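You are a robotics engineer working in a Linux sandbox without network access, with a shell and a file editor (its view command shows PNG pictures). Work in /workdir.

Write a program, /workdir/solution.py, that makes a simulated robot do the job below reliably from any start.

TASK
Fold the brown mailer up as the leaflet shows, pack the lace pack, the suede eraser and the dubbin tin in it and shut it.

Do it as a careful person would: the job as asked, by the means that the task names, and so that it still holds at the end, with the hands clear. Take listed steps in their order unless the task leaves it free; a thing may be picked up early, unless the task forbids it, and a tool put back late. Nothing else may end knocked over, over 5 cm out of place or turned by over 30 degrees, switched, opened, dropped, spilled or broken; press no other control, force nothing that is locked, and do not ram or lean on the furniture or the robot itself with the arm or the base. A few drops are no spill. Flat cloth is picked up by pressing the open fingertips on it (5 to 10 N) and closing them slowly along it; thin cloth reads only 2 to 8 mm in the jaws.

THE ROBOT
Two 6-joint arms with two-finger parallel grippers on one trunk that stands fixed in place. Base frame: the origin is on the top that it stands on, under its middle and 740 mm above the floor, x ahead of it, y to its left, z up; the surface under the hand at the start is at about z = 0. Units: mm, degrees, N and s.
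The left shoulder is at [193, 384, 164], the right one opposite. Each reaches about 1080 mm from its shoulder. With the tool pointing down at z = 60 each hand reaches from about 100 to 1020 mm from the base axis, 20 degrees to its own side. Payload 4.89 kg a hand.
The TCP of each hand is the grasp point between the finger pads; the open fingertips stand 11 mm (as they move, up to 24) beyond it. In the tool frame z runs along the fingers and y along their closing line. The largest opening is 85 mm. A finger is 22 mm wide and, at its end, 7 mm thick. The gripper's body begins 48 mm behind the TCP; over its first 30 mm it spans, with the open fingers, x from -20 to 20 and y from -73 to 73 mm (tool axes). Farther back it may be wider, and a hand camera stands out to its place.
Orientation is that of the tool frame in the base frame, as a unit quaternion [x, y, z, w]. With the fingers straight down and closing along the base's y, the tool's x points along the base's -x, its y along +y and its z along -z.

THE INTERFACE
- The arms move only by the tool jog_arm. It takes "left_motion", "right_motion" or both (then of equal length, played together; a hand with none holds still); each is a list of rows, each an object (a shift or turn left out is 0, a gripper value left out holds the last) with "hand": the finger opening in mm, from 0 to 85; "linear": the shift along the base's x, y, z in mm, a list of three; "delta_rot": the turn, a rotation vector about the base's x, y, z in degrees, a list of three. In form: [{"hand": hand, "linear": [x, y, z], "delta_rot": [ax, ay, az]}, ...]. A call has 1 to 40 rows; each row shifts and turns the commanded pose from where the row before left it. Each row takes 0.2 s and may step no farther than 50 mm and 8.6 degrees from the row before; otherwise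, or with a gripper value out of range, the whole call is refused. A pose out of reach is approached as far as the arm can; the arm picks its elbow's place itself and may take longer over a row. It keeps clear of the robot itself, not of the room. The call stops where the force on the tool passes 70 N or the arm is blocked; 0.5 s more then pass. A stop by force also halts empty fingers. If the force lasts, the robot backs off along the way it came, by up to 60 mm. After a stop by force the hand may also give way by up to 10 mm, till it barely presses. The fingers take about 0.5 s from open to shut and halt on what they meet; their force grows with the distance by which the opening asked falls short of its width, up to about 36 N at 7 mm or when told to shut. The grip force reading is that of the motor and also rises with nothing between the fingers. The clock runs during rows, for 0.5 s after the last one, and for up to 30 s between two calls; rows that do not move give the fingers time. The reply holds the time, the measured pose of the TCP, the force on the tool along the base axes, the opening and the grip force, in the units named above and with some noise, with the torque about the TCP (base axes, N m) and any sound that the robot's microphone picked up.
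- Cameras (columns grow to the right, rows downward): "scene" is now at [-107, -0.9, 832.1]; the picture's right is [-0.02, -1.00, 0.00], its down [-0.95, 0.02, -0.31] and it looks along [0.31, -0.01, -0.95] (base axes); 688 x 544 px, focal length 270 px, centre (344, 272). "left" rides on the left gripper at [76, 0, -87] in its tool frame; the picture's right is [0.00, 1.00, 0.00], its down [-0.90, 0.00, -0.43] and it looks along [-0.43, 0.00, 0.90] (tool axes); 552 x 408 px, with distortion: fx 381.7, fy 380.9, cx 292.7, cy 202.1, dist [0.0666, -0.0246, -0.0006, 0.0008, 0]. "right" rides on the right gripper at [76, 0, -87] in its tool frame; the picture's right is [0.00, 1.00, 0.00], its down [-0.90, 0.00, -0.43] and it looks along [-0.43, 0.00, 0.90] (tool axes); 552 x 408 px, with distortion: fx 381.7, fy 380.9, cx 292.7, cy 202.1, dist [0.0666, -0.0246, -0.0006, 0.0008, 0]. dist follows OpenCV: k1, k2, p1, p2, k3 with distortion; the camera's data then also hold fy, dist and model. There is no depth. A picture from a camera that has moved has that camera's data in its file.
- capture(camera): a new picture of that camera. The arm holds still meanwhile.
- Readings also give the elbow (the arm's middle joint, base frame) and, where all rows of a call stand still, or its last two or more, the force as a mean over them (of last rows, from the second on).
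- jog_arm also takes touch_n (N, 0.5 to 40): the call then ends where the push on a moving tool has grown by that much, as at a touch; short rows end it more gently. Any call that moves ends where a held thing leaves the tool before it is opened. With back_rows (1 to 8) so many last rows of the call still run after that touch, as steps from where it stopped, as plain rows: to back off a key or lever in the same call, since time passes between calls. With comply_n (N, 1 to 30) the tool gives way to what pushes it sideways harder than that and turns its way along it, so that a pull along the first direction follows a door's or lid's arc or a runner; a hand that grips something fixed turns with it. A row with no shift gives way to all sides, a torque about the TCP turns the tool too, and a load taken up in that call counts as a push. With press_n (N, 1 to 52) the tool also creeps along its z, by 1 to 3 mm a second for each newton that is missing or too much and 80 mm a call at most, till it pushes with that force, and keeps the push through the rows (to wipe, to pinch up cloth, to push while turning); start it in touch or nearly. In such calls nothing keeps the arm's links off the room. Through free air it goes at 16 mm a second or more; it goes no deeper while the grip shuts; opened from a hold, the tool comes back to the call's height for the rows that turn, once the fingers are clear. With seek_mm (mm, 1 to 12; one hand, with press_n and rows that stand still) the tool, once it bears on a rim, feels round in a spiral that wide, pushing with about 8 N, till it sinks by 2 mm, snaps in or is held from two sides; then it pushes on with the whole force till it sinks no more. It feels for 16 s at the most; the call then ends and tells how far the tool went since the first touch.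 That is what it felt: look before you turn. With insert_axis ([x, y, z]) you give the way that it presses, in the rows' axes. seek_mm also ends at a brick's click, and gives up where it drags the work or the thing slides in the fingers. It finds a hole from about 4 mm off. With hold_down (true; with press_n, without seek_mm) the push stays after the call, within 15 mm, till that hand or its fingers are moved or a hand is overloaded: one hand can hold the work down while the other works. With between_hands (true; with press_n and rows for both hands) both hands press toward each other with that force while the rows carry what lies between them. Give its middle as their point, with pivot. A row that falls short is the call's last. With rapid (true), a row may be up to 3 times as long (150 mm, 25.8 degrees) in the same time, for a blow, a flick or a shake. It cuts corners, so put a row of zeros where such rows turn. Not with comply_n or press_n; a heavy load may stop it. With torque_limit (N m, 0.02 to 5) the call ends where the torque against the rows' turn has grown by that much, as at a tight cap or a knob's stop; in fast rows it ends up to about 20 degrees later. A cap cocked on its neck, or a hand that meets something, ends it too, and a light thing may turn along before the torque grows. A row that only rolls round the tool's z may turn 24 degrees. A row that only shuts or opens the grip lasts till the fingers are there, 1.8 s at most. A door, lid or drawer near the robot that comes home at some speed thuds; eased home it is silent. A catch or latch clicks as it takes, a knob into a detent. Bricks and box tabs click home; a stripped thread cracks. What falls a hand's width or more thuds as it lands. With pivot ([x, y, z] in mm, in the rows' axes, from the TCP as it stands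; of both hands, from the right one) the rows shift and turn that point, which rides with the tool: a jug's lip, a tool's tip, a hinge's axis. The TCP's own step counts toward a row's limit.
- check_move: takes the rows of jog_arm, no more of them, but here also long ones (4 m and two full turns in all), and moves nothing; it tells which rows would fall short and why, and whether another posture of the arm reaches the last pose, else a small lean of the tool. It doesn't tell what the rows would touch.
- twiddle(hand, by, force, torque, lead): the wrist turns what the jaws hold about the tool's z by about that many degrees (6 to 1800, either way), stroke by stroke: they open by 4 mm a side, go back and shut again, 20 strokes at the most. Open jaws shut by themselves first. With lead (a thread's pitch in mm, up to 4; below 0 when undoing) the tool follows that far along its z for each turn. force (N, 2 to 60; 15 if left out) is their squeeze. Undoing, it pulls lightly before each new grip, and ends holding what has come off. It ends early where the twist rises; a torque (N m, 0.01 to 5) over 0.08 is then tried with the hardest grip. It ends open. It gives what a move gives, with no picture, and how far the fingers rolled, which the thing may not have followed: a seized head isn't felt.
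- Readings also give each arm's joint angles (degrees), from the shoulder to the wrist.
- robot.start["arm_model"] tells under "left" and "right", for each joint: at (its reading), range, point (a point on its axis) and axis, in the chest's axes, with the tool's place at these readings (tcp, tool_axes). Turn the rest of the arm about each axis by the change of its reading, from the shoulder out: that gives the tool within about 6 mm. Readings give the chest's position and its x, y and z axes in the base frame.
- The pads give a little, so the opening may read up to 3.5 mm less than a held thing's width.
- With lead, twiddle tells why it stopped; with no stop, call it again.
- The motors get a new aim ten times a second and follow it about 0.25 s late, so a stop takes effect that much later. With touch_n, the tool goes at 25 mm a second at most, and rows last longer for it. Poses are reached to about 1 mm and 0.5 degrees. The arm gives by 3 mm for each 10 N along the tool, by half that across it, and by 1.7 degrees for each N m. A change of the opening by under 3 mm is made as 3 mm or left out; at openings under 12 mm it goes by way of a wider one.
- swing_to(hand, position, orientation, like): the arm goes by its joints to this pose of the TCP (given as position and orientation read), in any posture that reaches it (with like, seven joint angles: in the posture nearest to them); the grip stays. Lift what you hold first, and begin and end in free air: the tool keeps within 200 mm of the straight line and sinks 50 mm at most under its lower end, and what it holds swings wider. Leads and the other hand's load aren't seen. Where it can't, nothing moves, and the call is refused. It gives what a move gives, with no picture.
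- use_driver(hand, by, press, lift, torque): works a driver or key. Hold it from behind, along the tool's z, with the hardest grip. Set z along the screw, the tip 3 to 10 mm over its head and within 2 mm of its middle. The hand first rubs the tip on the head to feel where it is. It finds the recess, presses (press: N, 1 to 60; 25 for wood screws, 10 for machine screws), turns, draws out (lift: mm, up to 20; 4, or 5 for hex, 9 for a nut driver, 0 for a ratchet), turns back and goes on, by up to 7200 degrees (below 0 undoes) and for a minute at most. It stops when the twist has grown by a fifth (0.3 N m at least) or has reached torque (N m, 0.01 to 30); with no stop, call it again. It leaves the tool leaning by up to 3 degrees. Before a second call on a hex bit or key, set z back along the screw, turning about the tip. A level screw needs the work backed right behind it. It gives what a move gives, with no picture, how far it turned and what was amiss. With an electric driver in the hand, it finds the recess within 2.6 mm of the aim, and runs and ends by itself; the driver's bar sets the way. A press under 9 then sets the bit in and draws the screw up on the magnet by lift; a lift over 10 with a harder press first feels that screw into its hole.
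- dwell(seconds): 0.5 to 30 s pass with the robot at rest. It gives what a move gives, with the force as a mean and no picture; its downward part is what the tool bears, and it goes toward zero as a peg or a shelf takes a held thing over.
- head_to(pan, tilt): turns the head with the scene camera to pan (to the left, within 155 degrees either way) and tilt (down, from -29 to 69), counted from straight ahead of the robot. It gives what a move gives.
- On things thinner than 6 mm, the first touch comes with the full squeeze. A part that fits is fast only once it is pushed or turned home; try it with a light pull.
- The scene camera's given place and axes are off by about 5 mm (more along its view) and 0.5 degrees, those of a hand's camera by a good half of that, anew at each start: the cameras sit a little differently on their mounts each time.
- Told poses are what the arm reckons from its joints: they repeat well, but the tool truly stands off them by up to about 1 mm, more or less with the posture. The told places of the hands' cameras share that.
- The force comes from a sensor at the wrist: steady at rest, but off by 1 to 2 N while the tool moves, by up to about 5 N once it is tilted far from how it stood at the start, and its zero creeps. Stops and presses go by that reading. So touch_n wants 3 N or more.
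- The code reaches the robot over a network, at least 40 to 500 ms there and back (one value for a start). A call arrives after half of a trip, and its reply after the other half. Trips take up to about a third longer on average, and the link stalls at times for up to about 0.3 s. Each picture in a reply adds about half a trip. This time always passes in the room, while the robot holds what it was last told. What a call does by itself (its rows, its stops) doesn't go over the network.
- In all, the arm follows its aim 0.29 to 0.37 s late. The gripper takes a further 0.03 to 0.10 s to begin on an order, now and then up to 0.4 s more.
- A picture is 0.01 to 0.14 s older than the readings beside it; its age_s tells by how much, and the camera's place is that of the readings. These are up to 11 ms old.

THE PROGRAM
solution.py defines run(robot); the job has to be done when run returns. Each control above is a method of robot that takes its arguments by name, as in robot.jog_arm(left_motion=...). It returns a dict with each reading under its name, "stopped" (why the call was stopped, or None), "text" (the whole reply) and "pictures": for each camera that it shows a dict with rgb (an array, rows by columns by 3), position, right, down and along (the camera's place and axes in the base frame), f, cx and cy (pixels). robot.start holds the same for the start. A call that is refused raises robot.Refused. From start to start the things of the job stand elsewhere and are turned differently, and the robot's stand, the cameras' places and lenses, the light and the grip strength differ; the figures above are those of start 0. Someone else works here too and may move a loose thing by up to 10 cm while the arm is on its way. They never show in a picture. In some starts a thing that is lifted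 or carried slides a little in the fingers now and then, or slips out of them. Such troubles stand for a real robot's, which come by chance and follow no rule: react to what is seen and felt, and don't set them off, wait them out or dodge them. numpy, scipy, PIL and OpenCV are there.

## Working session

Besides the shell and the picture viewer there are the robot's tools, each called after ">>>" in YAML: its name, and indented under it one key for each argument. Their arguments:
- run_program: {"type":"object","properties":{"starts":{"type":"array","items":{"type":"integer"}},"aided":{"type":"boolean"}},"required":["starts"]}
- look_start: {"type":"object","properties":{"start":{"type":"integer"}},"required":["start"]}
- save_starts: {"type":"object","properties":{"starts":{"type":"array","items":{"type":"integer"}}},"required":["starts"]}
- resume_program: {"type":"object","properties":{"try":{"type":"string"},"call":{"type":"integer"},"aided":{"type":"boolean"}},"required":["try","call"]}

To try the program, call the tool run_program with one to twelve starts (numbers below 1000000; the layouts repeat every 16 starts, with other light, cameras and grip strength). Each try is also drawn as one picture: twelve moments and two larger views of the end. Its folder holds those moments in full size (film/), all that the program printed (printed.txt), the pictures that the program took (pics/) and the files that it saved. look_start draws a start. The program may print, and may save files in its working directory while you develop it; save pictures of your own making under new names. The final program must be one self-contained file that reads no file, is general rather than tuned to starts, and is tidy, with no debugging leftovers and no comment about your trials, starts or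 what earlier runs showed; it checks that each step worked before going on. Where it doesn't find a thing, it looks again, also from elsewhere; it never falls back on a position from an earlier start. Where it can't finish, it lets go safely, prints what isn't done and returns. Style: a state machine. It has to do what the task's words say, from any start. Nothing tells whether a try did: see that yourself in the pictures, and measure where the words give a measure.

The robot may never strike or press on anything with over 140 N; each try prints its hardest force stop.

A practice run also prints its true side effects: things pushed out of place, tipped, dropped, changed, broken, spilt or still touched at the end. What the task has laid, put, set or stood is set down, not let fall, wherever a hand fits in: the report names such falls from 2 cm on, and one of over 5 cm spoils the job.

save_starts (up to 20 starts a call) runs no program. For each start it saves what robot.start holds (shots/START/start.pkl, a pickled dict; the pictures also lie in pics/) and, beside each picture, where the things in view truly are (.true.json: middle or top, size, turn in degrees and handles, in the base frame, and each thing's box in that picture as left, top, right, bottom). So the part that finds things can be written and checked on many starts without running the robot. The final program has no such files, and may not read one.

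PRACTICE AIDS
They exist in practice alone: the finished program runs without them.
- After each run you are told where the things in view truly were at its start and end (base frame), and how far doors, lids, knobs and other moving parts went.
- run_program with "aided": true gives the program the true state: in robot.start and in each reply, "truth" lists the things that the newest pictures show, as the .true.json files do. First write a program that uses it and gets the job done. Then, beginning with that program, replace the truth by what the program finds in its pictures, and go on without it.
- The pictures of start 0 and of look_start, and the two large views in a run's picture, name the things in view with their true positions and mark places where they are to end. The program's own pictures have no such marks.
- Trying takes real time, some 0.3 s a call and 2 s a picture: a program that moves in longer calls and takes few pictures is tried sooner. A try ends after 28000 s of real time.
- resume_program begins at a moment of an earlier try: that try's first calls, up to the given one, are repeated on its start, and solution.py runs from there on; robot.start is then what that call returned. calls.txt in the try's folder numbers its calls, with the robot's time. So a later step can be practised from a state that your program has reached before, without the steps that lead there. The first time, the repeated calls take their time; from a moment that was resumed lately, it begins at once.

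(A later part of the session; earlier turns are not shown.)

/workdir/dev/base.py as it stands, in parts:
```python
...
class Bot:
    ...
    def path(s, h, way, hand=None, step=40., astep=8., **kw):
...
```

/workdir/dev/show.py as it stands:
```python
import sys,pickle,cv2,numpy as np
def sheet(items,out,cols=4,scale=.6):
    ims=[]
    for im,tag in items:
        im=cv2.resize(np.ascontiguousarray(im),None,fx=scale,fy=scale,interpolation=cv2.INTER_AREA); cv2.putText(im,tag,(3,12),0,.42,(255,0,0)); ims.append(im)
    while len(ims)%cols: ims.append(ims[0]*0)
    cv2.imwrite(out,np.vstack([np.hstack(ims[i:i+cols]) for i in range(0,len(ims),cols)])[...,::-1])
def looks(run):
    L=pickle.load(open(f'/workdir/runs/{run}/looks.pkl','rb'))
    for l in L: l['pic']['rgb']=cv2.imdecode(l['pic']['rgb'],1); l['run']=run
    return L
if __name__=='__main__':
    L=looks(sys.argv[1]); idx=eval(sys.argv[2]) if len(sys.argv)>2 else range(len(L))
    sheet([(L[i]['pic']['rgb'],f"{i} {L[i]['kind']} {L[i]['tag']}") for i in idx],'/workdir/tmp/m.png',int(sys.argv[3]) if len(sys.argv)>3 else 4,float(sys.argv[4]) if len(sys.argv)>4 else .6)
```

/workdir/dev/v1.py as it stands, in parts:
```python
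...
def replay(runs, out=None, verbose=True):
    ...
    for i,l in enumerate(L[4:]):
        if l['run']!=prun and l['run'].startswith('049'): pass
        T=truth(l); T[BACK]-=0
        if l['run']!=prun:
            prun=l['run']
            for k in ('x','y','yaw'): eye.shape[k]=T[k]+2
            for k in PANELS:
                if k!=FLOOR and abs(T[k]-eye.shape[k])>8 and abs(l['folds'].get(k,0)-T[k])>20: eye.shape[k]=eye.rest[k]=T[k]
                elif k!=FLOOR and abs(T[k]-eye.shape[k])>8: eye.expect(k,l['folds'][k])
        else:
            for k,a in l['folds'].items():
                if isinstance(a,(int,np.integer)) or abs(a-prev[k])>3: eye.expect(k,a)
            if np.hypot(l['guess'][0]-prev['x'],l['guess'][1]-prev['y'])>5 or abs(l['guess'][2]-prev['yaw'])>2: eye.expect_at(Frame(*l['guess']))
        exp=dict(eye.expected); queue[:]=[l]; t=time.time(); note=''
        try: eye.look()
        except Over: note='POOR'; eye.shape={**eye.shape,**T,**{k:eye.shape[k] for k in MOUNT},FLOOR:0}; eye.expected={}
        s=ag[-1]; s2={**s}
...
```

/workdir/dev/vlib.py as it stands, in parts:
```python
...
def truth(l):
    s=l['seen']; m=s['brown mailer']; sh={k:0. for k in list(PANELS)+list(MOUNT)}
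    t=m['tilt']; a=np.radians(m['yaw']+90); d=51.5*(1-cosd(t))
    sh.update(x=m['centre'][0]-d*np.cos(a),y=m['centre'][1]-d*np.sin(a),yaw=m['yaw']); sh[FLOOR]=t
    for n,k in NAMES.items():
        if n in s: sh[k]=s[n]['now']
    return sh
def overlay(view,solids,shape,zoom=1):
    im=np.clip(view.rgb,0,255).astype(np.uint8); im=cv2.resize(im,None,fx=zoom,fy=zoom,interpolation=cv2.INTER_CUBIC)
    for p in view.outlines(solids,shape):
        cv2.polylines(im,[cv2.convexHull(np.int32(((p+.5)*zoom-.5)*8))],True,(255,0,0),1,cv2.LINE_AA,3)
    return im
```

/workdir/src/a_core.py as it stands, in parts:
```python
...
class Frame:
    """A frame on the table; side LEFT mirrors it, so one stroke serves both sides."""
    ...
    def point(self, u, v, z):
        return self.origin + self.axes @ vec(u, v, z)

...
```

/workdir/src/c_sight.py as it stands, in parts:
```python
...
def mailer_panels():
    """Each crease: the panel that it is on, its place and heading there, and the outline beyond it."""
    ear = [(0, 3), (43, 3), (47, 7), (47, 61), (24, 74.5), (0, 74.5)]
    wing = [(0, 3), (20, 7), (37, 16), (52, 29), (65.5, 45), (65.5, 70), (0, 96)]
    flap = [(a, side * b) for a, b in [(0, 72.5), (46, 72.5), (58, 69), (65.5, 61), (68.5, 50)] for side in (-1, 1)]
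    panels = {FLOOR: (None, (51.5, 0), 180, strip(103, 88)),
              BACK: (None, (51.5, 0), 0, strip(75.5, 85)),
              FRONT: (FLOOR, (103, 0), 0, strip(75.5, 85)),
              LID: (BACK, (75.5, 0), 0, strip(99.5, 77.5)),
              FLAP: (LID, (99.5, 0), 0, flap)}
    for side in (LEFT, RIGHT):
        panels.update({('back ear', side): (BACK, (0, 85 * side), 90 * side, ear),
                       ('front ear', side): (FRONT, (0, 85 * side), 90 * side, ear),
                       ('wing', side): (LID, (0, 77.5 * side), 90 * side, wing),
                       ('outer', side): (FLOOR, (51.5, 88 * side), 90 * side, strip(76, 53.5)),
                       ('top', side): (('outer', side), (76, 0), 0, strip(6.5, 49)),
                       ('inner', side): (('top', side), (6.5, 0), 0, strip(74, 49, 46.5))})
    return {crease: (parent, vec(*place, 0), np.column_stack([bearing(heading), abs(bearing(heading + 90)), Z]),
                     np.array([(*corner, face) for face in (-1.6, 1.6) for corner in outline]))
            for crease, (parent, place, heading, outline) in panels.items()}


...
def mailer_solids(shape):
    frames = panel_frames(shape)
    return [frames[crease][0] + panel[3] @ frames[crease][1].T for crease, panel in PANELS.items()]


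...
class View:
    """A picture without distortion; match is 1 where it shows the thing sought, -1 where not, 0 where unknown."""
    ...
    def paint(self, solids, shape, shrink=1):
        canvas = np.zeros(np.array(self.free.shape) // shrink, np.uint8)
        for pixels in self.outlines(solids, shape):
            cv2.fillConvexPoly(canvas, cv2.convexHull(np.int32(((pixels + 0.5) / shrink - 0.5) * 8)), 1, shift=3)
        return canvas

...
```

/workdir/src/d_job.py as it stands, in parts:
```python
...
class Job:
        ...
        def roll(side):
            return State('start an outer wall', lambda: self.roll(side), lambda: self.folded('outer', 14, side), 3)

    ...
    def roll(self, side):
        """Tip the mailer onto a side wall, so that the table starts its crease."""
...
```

```bash
cd /workdir; sed -i "s/eye.expect(k,l\['folds'\]\[k\])/eye.expect(k,l['folds'].get(k,90))/" dev/v1.py; python3 dev/v1.py 0; python3 - <<'E'
import sys; sys.path.insert(0,'dev')
from show import *
for run,ii in (('045_start14',(17,18,19,21)),('045_start3',(17,18,21)),('049_start0',(0,1))):
    L=looks(run)
    for i in ii:
        s=L[i]['seen']; print(run,i,L[i]['call'],[(n,s[n]['call'],s[n]['now'],s[n]['centre']) for n in (('left outer wall','left wall top','left inner wall') if run<'049' else ('right outer wall','right inner wall')) if n in s])
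E
```

```text
['045_start0', '049_start0', '051_start0'] survey 0.4s [-0.8 -0.2 -0.2] mount [0.42, 0.96, 0.95, -0.21, 0.08, 0.0] [0.20000000298023224, 0.28999999165534973]
  4 find the maile 0.1s ag0.90 [-0.4  0.1 -0.2] BW=-1/-0  
  5 raise the lid  0.2s ag0.91 [-0.8  0.1  0.4] BW=39/38  
  6 make room roun 0.2s ag0.87 [-1.  -0.5  0.5] BW=35/35  
  7 make room roun 0.2s ag0.92 [-0.8  0.2 -0.1] BW=35/35  
  8 fold the back  0.1s ag0.90 [-0.4  0.4  0.2] BW=82/82 LBE=0/-12 RBE=0/-12  
  9 move the maile 0.2s ag0.86 [-0.2 -0.8  0.5] BW=83/83 LBE=0/-12 RBE=0/-12  
 10 raise the fron 0.2s ag0.68 [-0.5 -0.3  0.3] BW=82/82 FW=26/25 TF=-2/1 LBE=0/-12 RBE=0/-12  
 11 fold the front 0.2s ag0.65 [-0.1  0.9  0.4] BW=81/81 FW=86/86 TF=-2/1 LBE=0/-12 LFE=-0/-17 RBE=0/-12 RFE=-0/-17  
 12 fold the ears  0.2s ag0.92 [-0.  -0.3  0.6] BW=79/79 LBE=0/-12 LFE=-0/-17 RBE=67/63 RFE=90/86  
 13 fold the ears  0.2s ag0.94 [ 0.2 -0.5  0.3] BW=75/75 LBE=68/64 LFE=90/86 RBE=67/63 RFE=90/86  
 14 start an outer 0.2s ag0.94 [-0.  -0.2  0.1] BW=70/70 LBE=67/64 LFE=90/86 LOW=24/0 RBE=67/63 RFE=90/86  
 15 lock an inner  0.3s ag0.85 [-0.3 -0.4  0.4] BW=84/84 LBE=68/62 LFE=90/86 LOW=18/13 LWT=2/1 LIW=-2/0 RBE=67/63 RFE=90/86  
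 16 lock an inner  0.3s ag0.74 [-0.7 -0.8 -0.1] BW=83/84 L=-2/1 LBE=68/61 LFE=90/86 LOW=18/12 LWT=-18/1 LIW=18/0 RBE=67/63 RFE=90/86  
 17 lock an inner  0.3s ag0.71 [-0.4 -0.5 -0.1] BW=83/84 L=-3/1 TF=-3/1 LBE=68/61 LFE=90/86 LOW=20/12 LWT=-16/0 LIW=12/0 RBE=67/63 RFE=90/85  
 18 lock an inner  0.3s ag0.79 [ 0.1  1.1 -0. ] BW=66/84 LBE=68/61 LFE=90/86 LOW=19/12 LWT=-20/0 LIW=16/0 RBE=67/63 RFE=90/85  
 19 lock an inner  0.3s ag0.70 [-0.9 -0.2  0.1] BW=87/88 L=-5/-0 TF=-5/1 LLW=4/-0 LOW=89/90 LWT=85/90 LIW=90/89 RBE=68/63 RFE=90/86 RLW=4/0  
 20 start an outer 0.2s ag0.72 [ 0.1 -1.   0. ] BW=87/88 L=-5/-0 TF=-4/1 LFE=86/90 LLW=3/-0 RFE=90/85 RLW=3/0 ROW=13/0  
 21 lock an inner  0.4s ag0.70 [-0.4 -4.5  0.6] BW=88/89 L=-6/-0 TF=-4/1 LFE=86/90 LLW=4/-0 LOW=86/90 RBE=88/89 RLW=3/0 ROW=92/90 RWT=84/90 RIW=90/89  
 22 set the box re 0.3s ag0.74 [ 0.1 -3.4  0.4] BW=89/90 L=-4/-0 TF=-3/1 LFE=86/90 LLW=3/-0 LOW=86/90 RFE=86/90 ROW=92/90 RWT=84/90  
 23 pack the lace  0.3s ag0.74 [-0.  -3.4  0.4] BW=89/90 L=-4/-1 TF=-3/0 LFE=86/90 LLW=3/-0 RFE=85/90 ROW=91/90 RWT=84/90  
 24 pack the lace  0.3s ag0.73 [ 0.  -3.3  0.5] BW=89/90 L=-4/-1 TF=-3/0 LFE=86/90 LLW=3/-0 LOW=87/90 RFE=85/90 ROW=91/90 RWT=84/90  
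 25 pack the lace  0.2s ag0.75 [ 0.2 -3.3  0.5] BW=89/90 L=-5/-0 TF=-3/1 LBE=90/0 LFE=86/90 LLW=3/-0 RBE=87/0 RFE=85/90 RWT=84/90  
 26 pack the suede 0.1s ag0.74 [ 0.1 -3.3  0.5] BW=89/90 L=-4/-0 TF=-3/1 LBE=90/0 LFE=86/90 LLW=3/-0 RBE=86/0 RFE=85/90 RWT=84/90  
 27 pack the dubbi 0.1s ag0.75 [ 0.  -3.3  0.4] BW=89/90 L=-5/-0 TF=-3/1 LBE=90/0 LFE=86/90 LLW=3/-0 RBE=86/0 RFE=85/90 RWT=84/90  
 28 fold a wing    0.2s ag0.72 [ 1.3 -2.5  0.3] BW=88/89 TF=-3/1 LBE=90/0 LFE=86/90 LLW=88/90 RBE=85/0 RFE=84/90 RWT=84/90  
 29 fold a wing    0.2s ag0.63 [ 5.3 -0.3  0.7] BW=86/89 FW=86/90 LBE=90/0 LFE=86/90 RBE=87/0 RFE=84/90 RLW=91/89 RWT=84/90  
 30 fold the tuck  0.2s ag0.95 [5.4 0.3 0.5] BW=89/91 FW=86/90 L=-0/-7 TF=45/49 LBE=90/0 LFE=86/90 RBE=87/0 RFE=84/90 RWT=84/90  
 31 shut the lid   0.2s ag1.00 [ 1.7 -3.   0. ] BW=91/91 L=81/92 TF=89/88 LBE=90/0 LFE=86/90 RBE=86/0 RFE=85/90 RWT=84/90  
045_start14 17 237 [('left outer wall', 221, 0.0, [302.0, 52.0, 2.0]), ('left wall top', 221, 0.9, [305.0, 93.0, 2.0]), ('left inner wall', 235, 0.3, [305.0, 122.0, 48.0])]
045_start14 18 264 [('left outer wall', 256, 6.0, [311.0, 52.0, 6.0]), ('left wall top', 256, 0.6, [313.0, 93.0, 10.0]), ('left inner wall', 262, 0.3, [315.0, 129.0, 29.0])]
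045_start14 19 289 [('left outer wall', 282, 6.3, [317.0, 52.0, 6.0]), ('left wall top', 282, 0.6, [319.0, 93.0, 10.0]), ('left inner wall', 287, 0.3, [322.0, 129.0, 29.0])]
045_start14 21 341 [('left outer wall', 333, 6.2, [332.0, 50.0, 6.0]), ('left wall top', 333, 0.5, [335.0, 91.0, 10.0]), ('left inner wall', 339, 0.2, [337.0, 127.0, 29.0])]
045_start3 17 215 [('left outer wall', 198, 0.0, [302.0, 51.0, 2.0]), ('left wall top', 198, 0.9, [304.0, 92.0, 2.0]), ('left inner wall', 213, 0.1, [305.0, 122.0, 49.0])]
045_start3 18 241 [('left outer wall', 234, 12.0, [295.0, 51.0, 9.0]), ('left wall top', 234, 0.6, [297.0, 91.0, 18.0]), ('left inner wall', 239, 0.1, [300.0, 127.0, 36.0])]
045_start3 21 316 [('left outer wall', 309, 11.2, [278.0, 51.0, 9.0]), ('left wall top', 309, 0.5, [281.0, 91.0, 16.0]), ('left inner wall', 314, 0.1, [283.0, 127.0, 36.0])]
049_start0 0 28 [('right outer wall', 3, 0.1, [287.0, -201.0, 2.0])]
049_start0 1 42 [('right outer wall', 3, 0.1, [287.0, -201.0, 2.0]), ('right inner wall', 40, 0.8, [313.0, -197.0, 29.0])]
```

View /workdir/tmp/m.png

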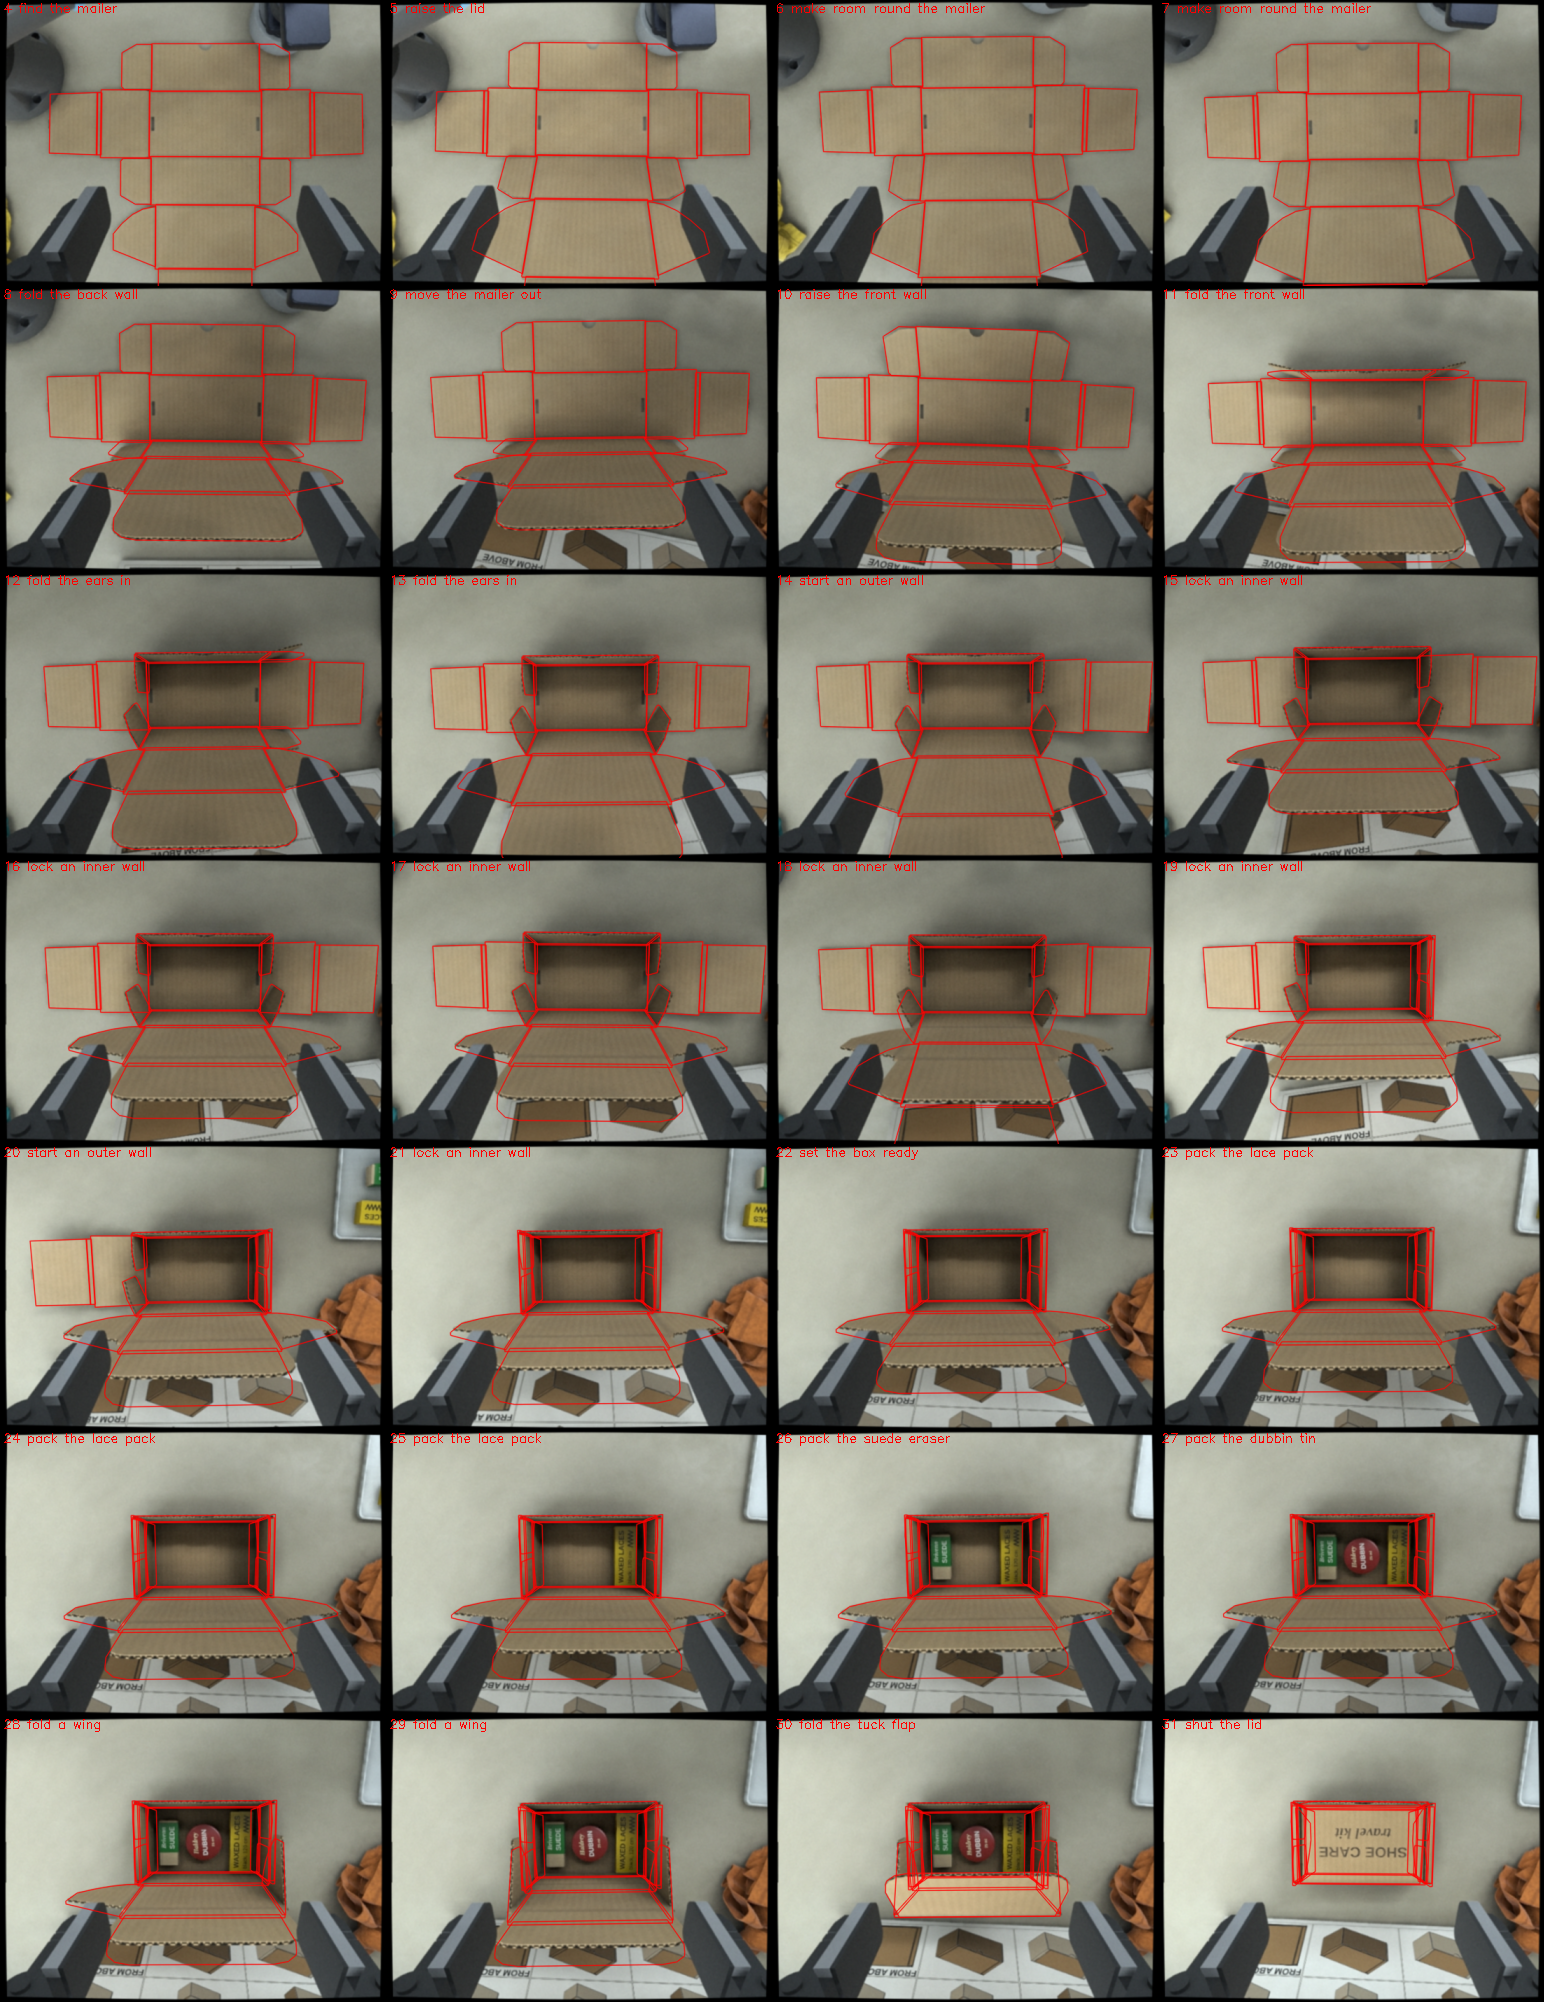

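```bash
cd /workdir
cat > dev/v2.py <<'E'
from v1 import *
ims=[]
for runs,picks in ((['045_start0'],[('045_start0',13),('045_start0',18),('049_start0',3),('051_start0',16),('051_start0',17),('051_start0',18)]),(['045_start14'],[('045_start14',15),('045_start14',19)])):
    import io,contextlib
    with contextlib.redirect_stdout(io.StringIO()): eye=replay(runs)
    for run,i in picks:
        l=looks(run)[i]; v=View(l['pic']); T={**truth(l),**{k:eye.shape[k] for k in MOUNT}}
        if run>'050':
            for s in(-1,1): T['back ear',s]=90
        w=v.red-v.blue-eye.tint[0]
        o=overlay(v,mailer_solids(T),T,3)[270:1150,330:1450]
        ims.append((o,f'{run} {i}'))
        if i in(18,19) and run<'046':
            g=cv2.applyColorMap(np.clip((w+.2)*255/.8,0,255).astype(np.uint8),cv2.COLORMAP_JET)[...,::-1]
            ims.append((cv2.resize(g,None,fx=3,fy=3)[270:1150,330:1450],'warmth -0.2..0.6'))
sheet(ims[1:7],'tmp/m.png',2,.85)
E
python3 dev/v2.py
```

```text
(no output)
```

View /workdir/tmp/m.png

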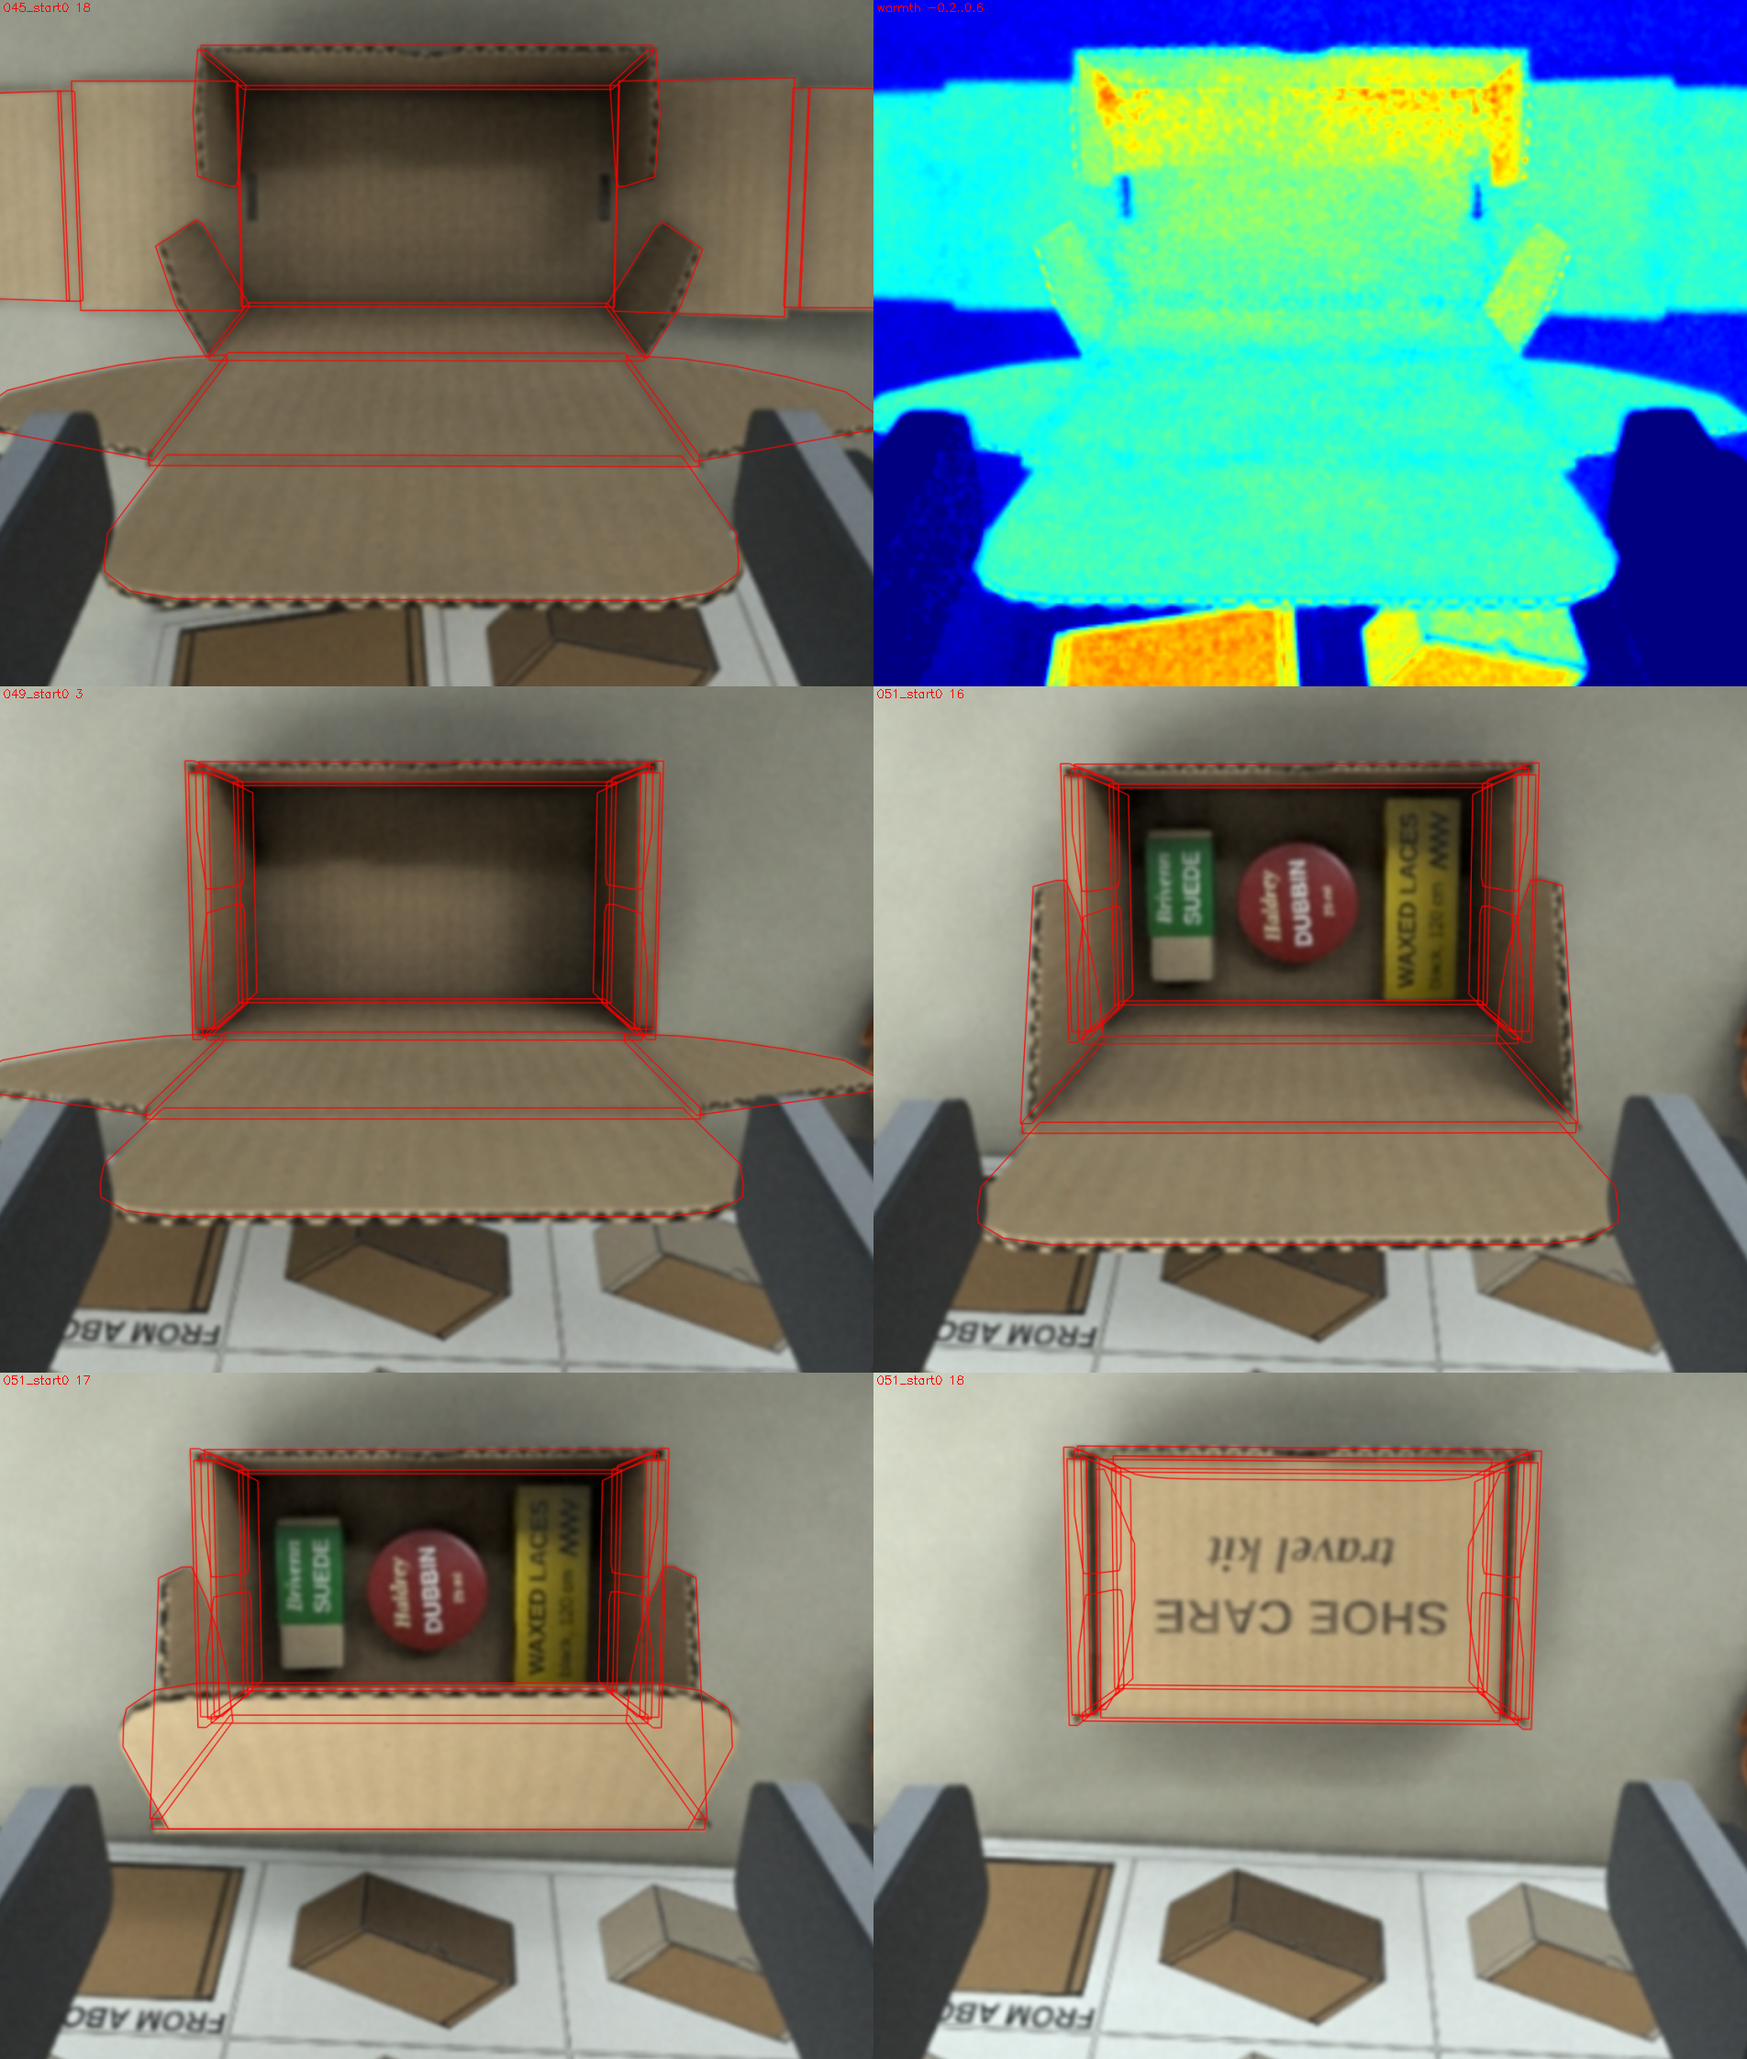

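```bash
cd /workdir; cat > dev/v3.py <<'E'
from vlib import *
# colours of the goods relative to the table
for run in [f'052_start{i}' for i in range(102,110)]+['051_start0']:
    L=looks(run); L0=looks('045_start0') if run<'052' else L
    v=View(L0[0]['pic']); sh=truth(L0[0]); m=v.paint(mailer_solids(sh),sh); ins=(cv2.erode(m,np.ones((15,15)))>0)&v.free
    a0,b0=np.median((v.red-v.green)[ins]),np.median((v.green-v.blue)[ins])
    for i in ([5,11] if run>'052' else [0,14]):
        l=L[i]; v=View(l['pic']); out=[]
        for n in ('lace pack','suede eraser','dubbin tin'):
            t=l['seen'][n]; F=Frame(*t['centre'][:2],t['yaw']); s=np.array(t['size'])/2*(.6 if n[0]=='d' else .55 if n[0]=='s' else .9)
            m=v.paint([np.array([F.point(a*s[0],b*s[1],t['centre'][2]+8) for a in(-1,1) for b in(-1,1)])],sh)>0
            m&=v.free
            if m.sum()>50: out.append((n[:4],(np.percentile((v.red-v.green)[m]-a0,[15,50,85])*100).round(),(np.percentile((v.green-v.blue)[m]-b0,[15,50,85])*100).round()))
        print(run,i,*out)
print({n:L[0]['seen'][n] for n in ('lace pack','suede eraser','dubbin tin','goods tray')})
l=looks('052_start102')[5]; v=View(l['pic']); print('shirt',np.percentile((v.red-v.green)[170:240,20:60]-.17,[5,50,95])*100,np.percentile((v.green-v.blue)[170:240,20:60]-.33,[5,50,95])*100)
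E
python3 dev/v3.py
```

```text
052_start102 5 ('lace', array([-2., -1.,  0.]), array([ 97., 121., 163.])) ('sued', array([-80., -40., -26.]), array([-11.,  -3.,  29.])) ('dubb', array([-2., 12., 39.]), array([-29., -27., -15.]))
052_start102 11 ('lace', array([-2., -1.,  1.]), array([ 66., 116., 195.])) ('sued', array([-97., -44., -23.]), array([-16.,   1.,  41.])) ('dubb', array([-5., 12., 50.]), array([-29., -27., -17.]))
052_start103 5 ('lace', array([-1.,  0.,  2.]), array([ 93., 133., 173.])) ('sued', array([-93., -55., -35.]), array([-5., 13., 41.])) ('dubb', array([ 3., 26., 53.]), array([-26., -25., -17.]))
052_start103 11 ('lace', array([-1.,  0.,  1.]), array([ 81., 120., 178.])) ('sued', array([-97., -74., -27.]), array([-14.,  25.,  42.])) ('dubb', array([ 1., 33., 66.]), array([-27., -25., -17.]))
052_start104 5 ('lace', array([-2., -0.,  1.]), array([ 92., 145., 183.])) ('sued', array([-77., -41.,  -8.]), array([-7., -0., 29.])) ('dubb', array([-0., 15., 46.]), array([-27., -25., -17.]))
052_start104 11 ('lace', array([-3., -0.,  1.]), array([ 50., 121., 211.])) ('sued', array([-103.,  -50.,  -19.]), array([-13.,   8.,  47.])) ('dubb', array([-4., 18., 57.]), array([-27., -25., -16.]))
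052_start105 5 ('lace', array([-1., -0.,  1.]), array([ 85., 117., 161.])) ('sued', array([-85., -44., -30.]), array([-12.,  -1.,  30.])) ('dubb', array([ 0., 25., 45.]), array([-31., -28., -17.]))
052_start105 11 ('lace', array([-1.,  0.,  1.]), array([ 79., 126., 189.])) ('sued', array([-91., -55., -24.]), array([-17.,   9.,  33.])) ('dubb', array([-2., 27., 60.]), array([-31., -27., -18.]))
052_start106 5 ('lace', array([-1.,  0.,  1.]), array([ 78., 117., 156.])) ('sued', array([-83., -42., -27.]), array([-9.,  4., 34.])) ('dubb', array([ 1., 19., 42.]), array([-24., -23., -14.]))
052_start106 11 ('lace', array([-2., -0.,  1.]), array([ 58.,  98., 161.])) ('sued', array([-103.,  -65.,  -23.]), array([-13.,  24.,  49.])) ('dubb', array([-1., 25., 56.]), array([-25., -23., -12.]))
052_start107 5 ('lace', array([-3., -1., -0.]), array([ 80., 113., 145.])) ('sued', array([-84., -46.,  -6.]), array([-6.,  1., 34.])) ('dubb', array([ 3., 26., 64.]), array([-25., -21., -14.]))
052_start107 11 ('lace', array([-6., -2., -1.]), array([24., 65., 80.])) ('sued', array([-104.,  -62.,   -7.]), array([-8., 19., 50.])) ('dubb', array([-0., 39., 79.]), array([-24., -21., -11.]))
052_start108 5 ('lace', array([-2., -1.,  1.]), array([ 94., 135., 189.])) ('sued', array([-89., -51., -35.]), array([-8.,  8., 38.])) ('dubb', array([-1., 15., 42.]), array([-26., -25., -16.]))
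052_start108 11 ('lace', array([-2., -1.,  1.]), array([ 76., 129., 221.])) ('sued', array([-102.,  -65.,  -28.]), array([-16.,  24.,  47.])) ('dubb', array([-3., 15., 48.]), array([-27., -25., -18.]))
052_start109 5 ('lace', array([-3., -1.,  1.]), array([ 75., 106., 130.])) ('sued', array([-91., -59., -36.]), array([-7., 12., 37.])) ('dubb', array([ 2., 21., 48.]), array([-32., -28., -18.]))
052_start109 11 ('lace', array([-3., -0.,  1.]), array([ 57.,  96., 147.])) ('sued', array([-97., -69., -26.]), array([-14.,  23.,  42.])) ('dubb', array([-2., 20., 51.]), array([-31., -27., -18.]))
051_start0 0 ('lace', array([-1.,  0.,  1.]), array([ 99., 135., 169.])) ('sued', array([-96., -46., -22.]), array([-5.,  3., 43.])) ('dubb', array([ 3., 14., 48.]), array([-26., -24., -16.]))
051_start0 14 ('lace', array([1., 3., 4.]), array([40., 70., 96.])) ('sued', array([-84., -38.,  -6.]), array([-3.,  5., 39.])) ('dubb', array([ 7., 44., 85.]), array([-21., -18.,  -8.]))
{'lace pack': {'name': 'lace pack', 'centre': [188.0, 274.0, 12.0], 'size': [90.0, 32.0, 17.0], 'yaw': -89.0, 'tilt': 0, 'foot_top_z': [4.0, 21.0], 'call': 3}, 'suede eraser': {'name': 'suede eraser', 'centre': [132.0, 271.0, 12.0], 'size': [68.0, 29.0, 17.0], 'yaw': -84.0, 'tilt': 0, 'foot_top_z': [4.0, 21.0], 'call': 3}, 'dubbin tin': {'name': 'dubbin tin', 'centre': [64.0, 267.0, 13.0], 'size': [54.0, 54.0, 17.0], 'yaw': -87.0, 'tilt': 0, 'foot_top_z': [4.0, 21.0], 'call': 3}, 'goods tray': {'name': 'goods tray', 'centre': [120.0, 270.0, 6.0], 'size': [150.0, 210.0, 11.0], 'yaw': -87.0, 'tilt': 0, 'foot_top_z': [0.0, 11.0], 'call': 3}}
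shirt [34.  36.8 42.1] [22.1 32.4 43.8]
```

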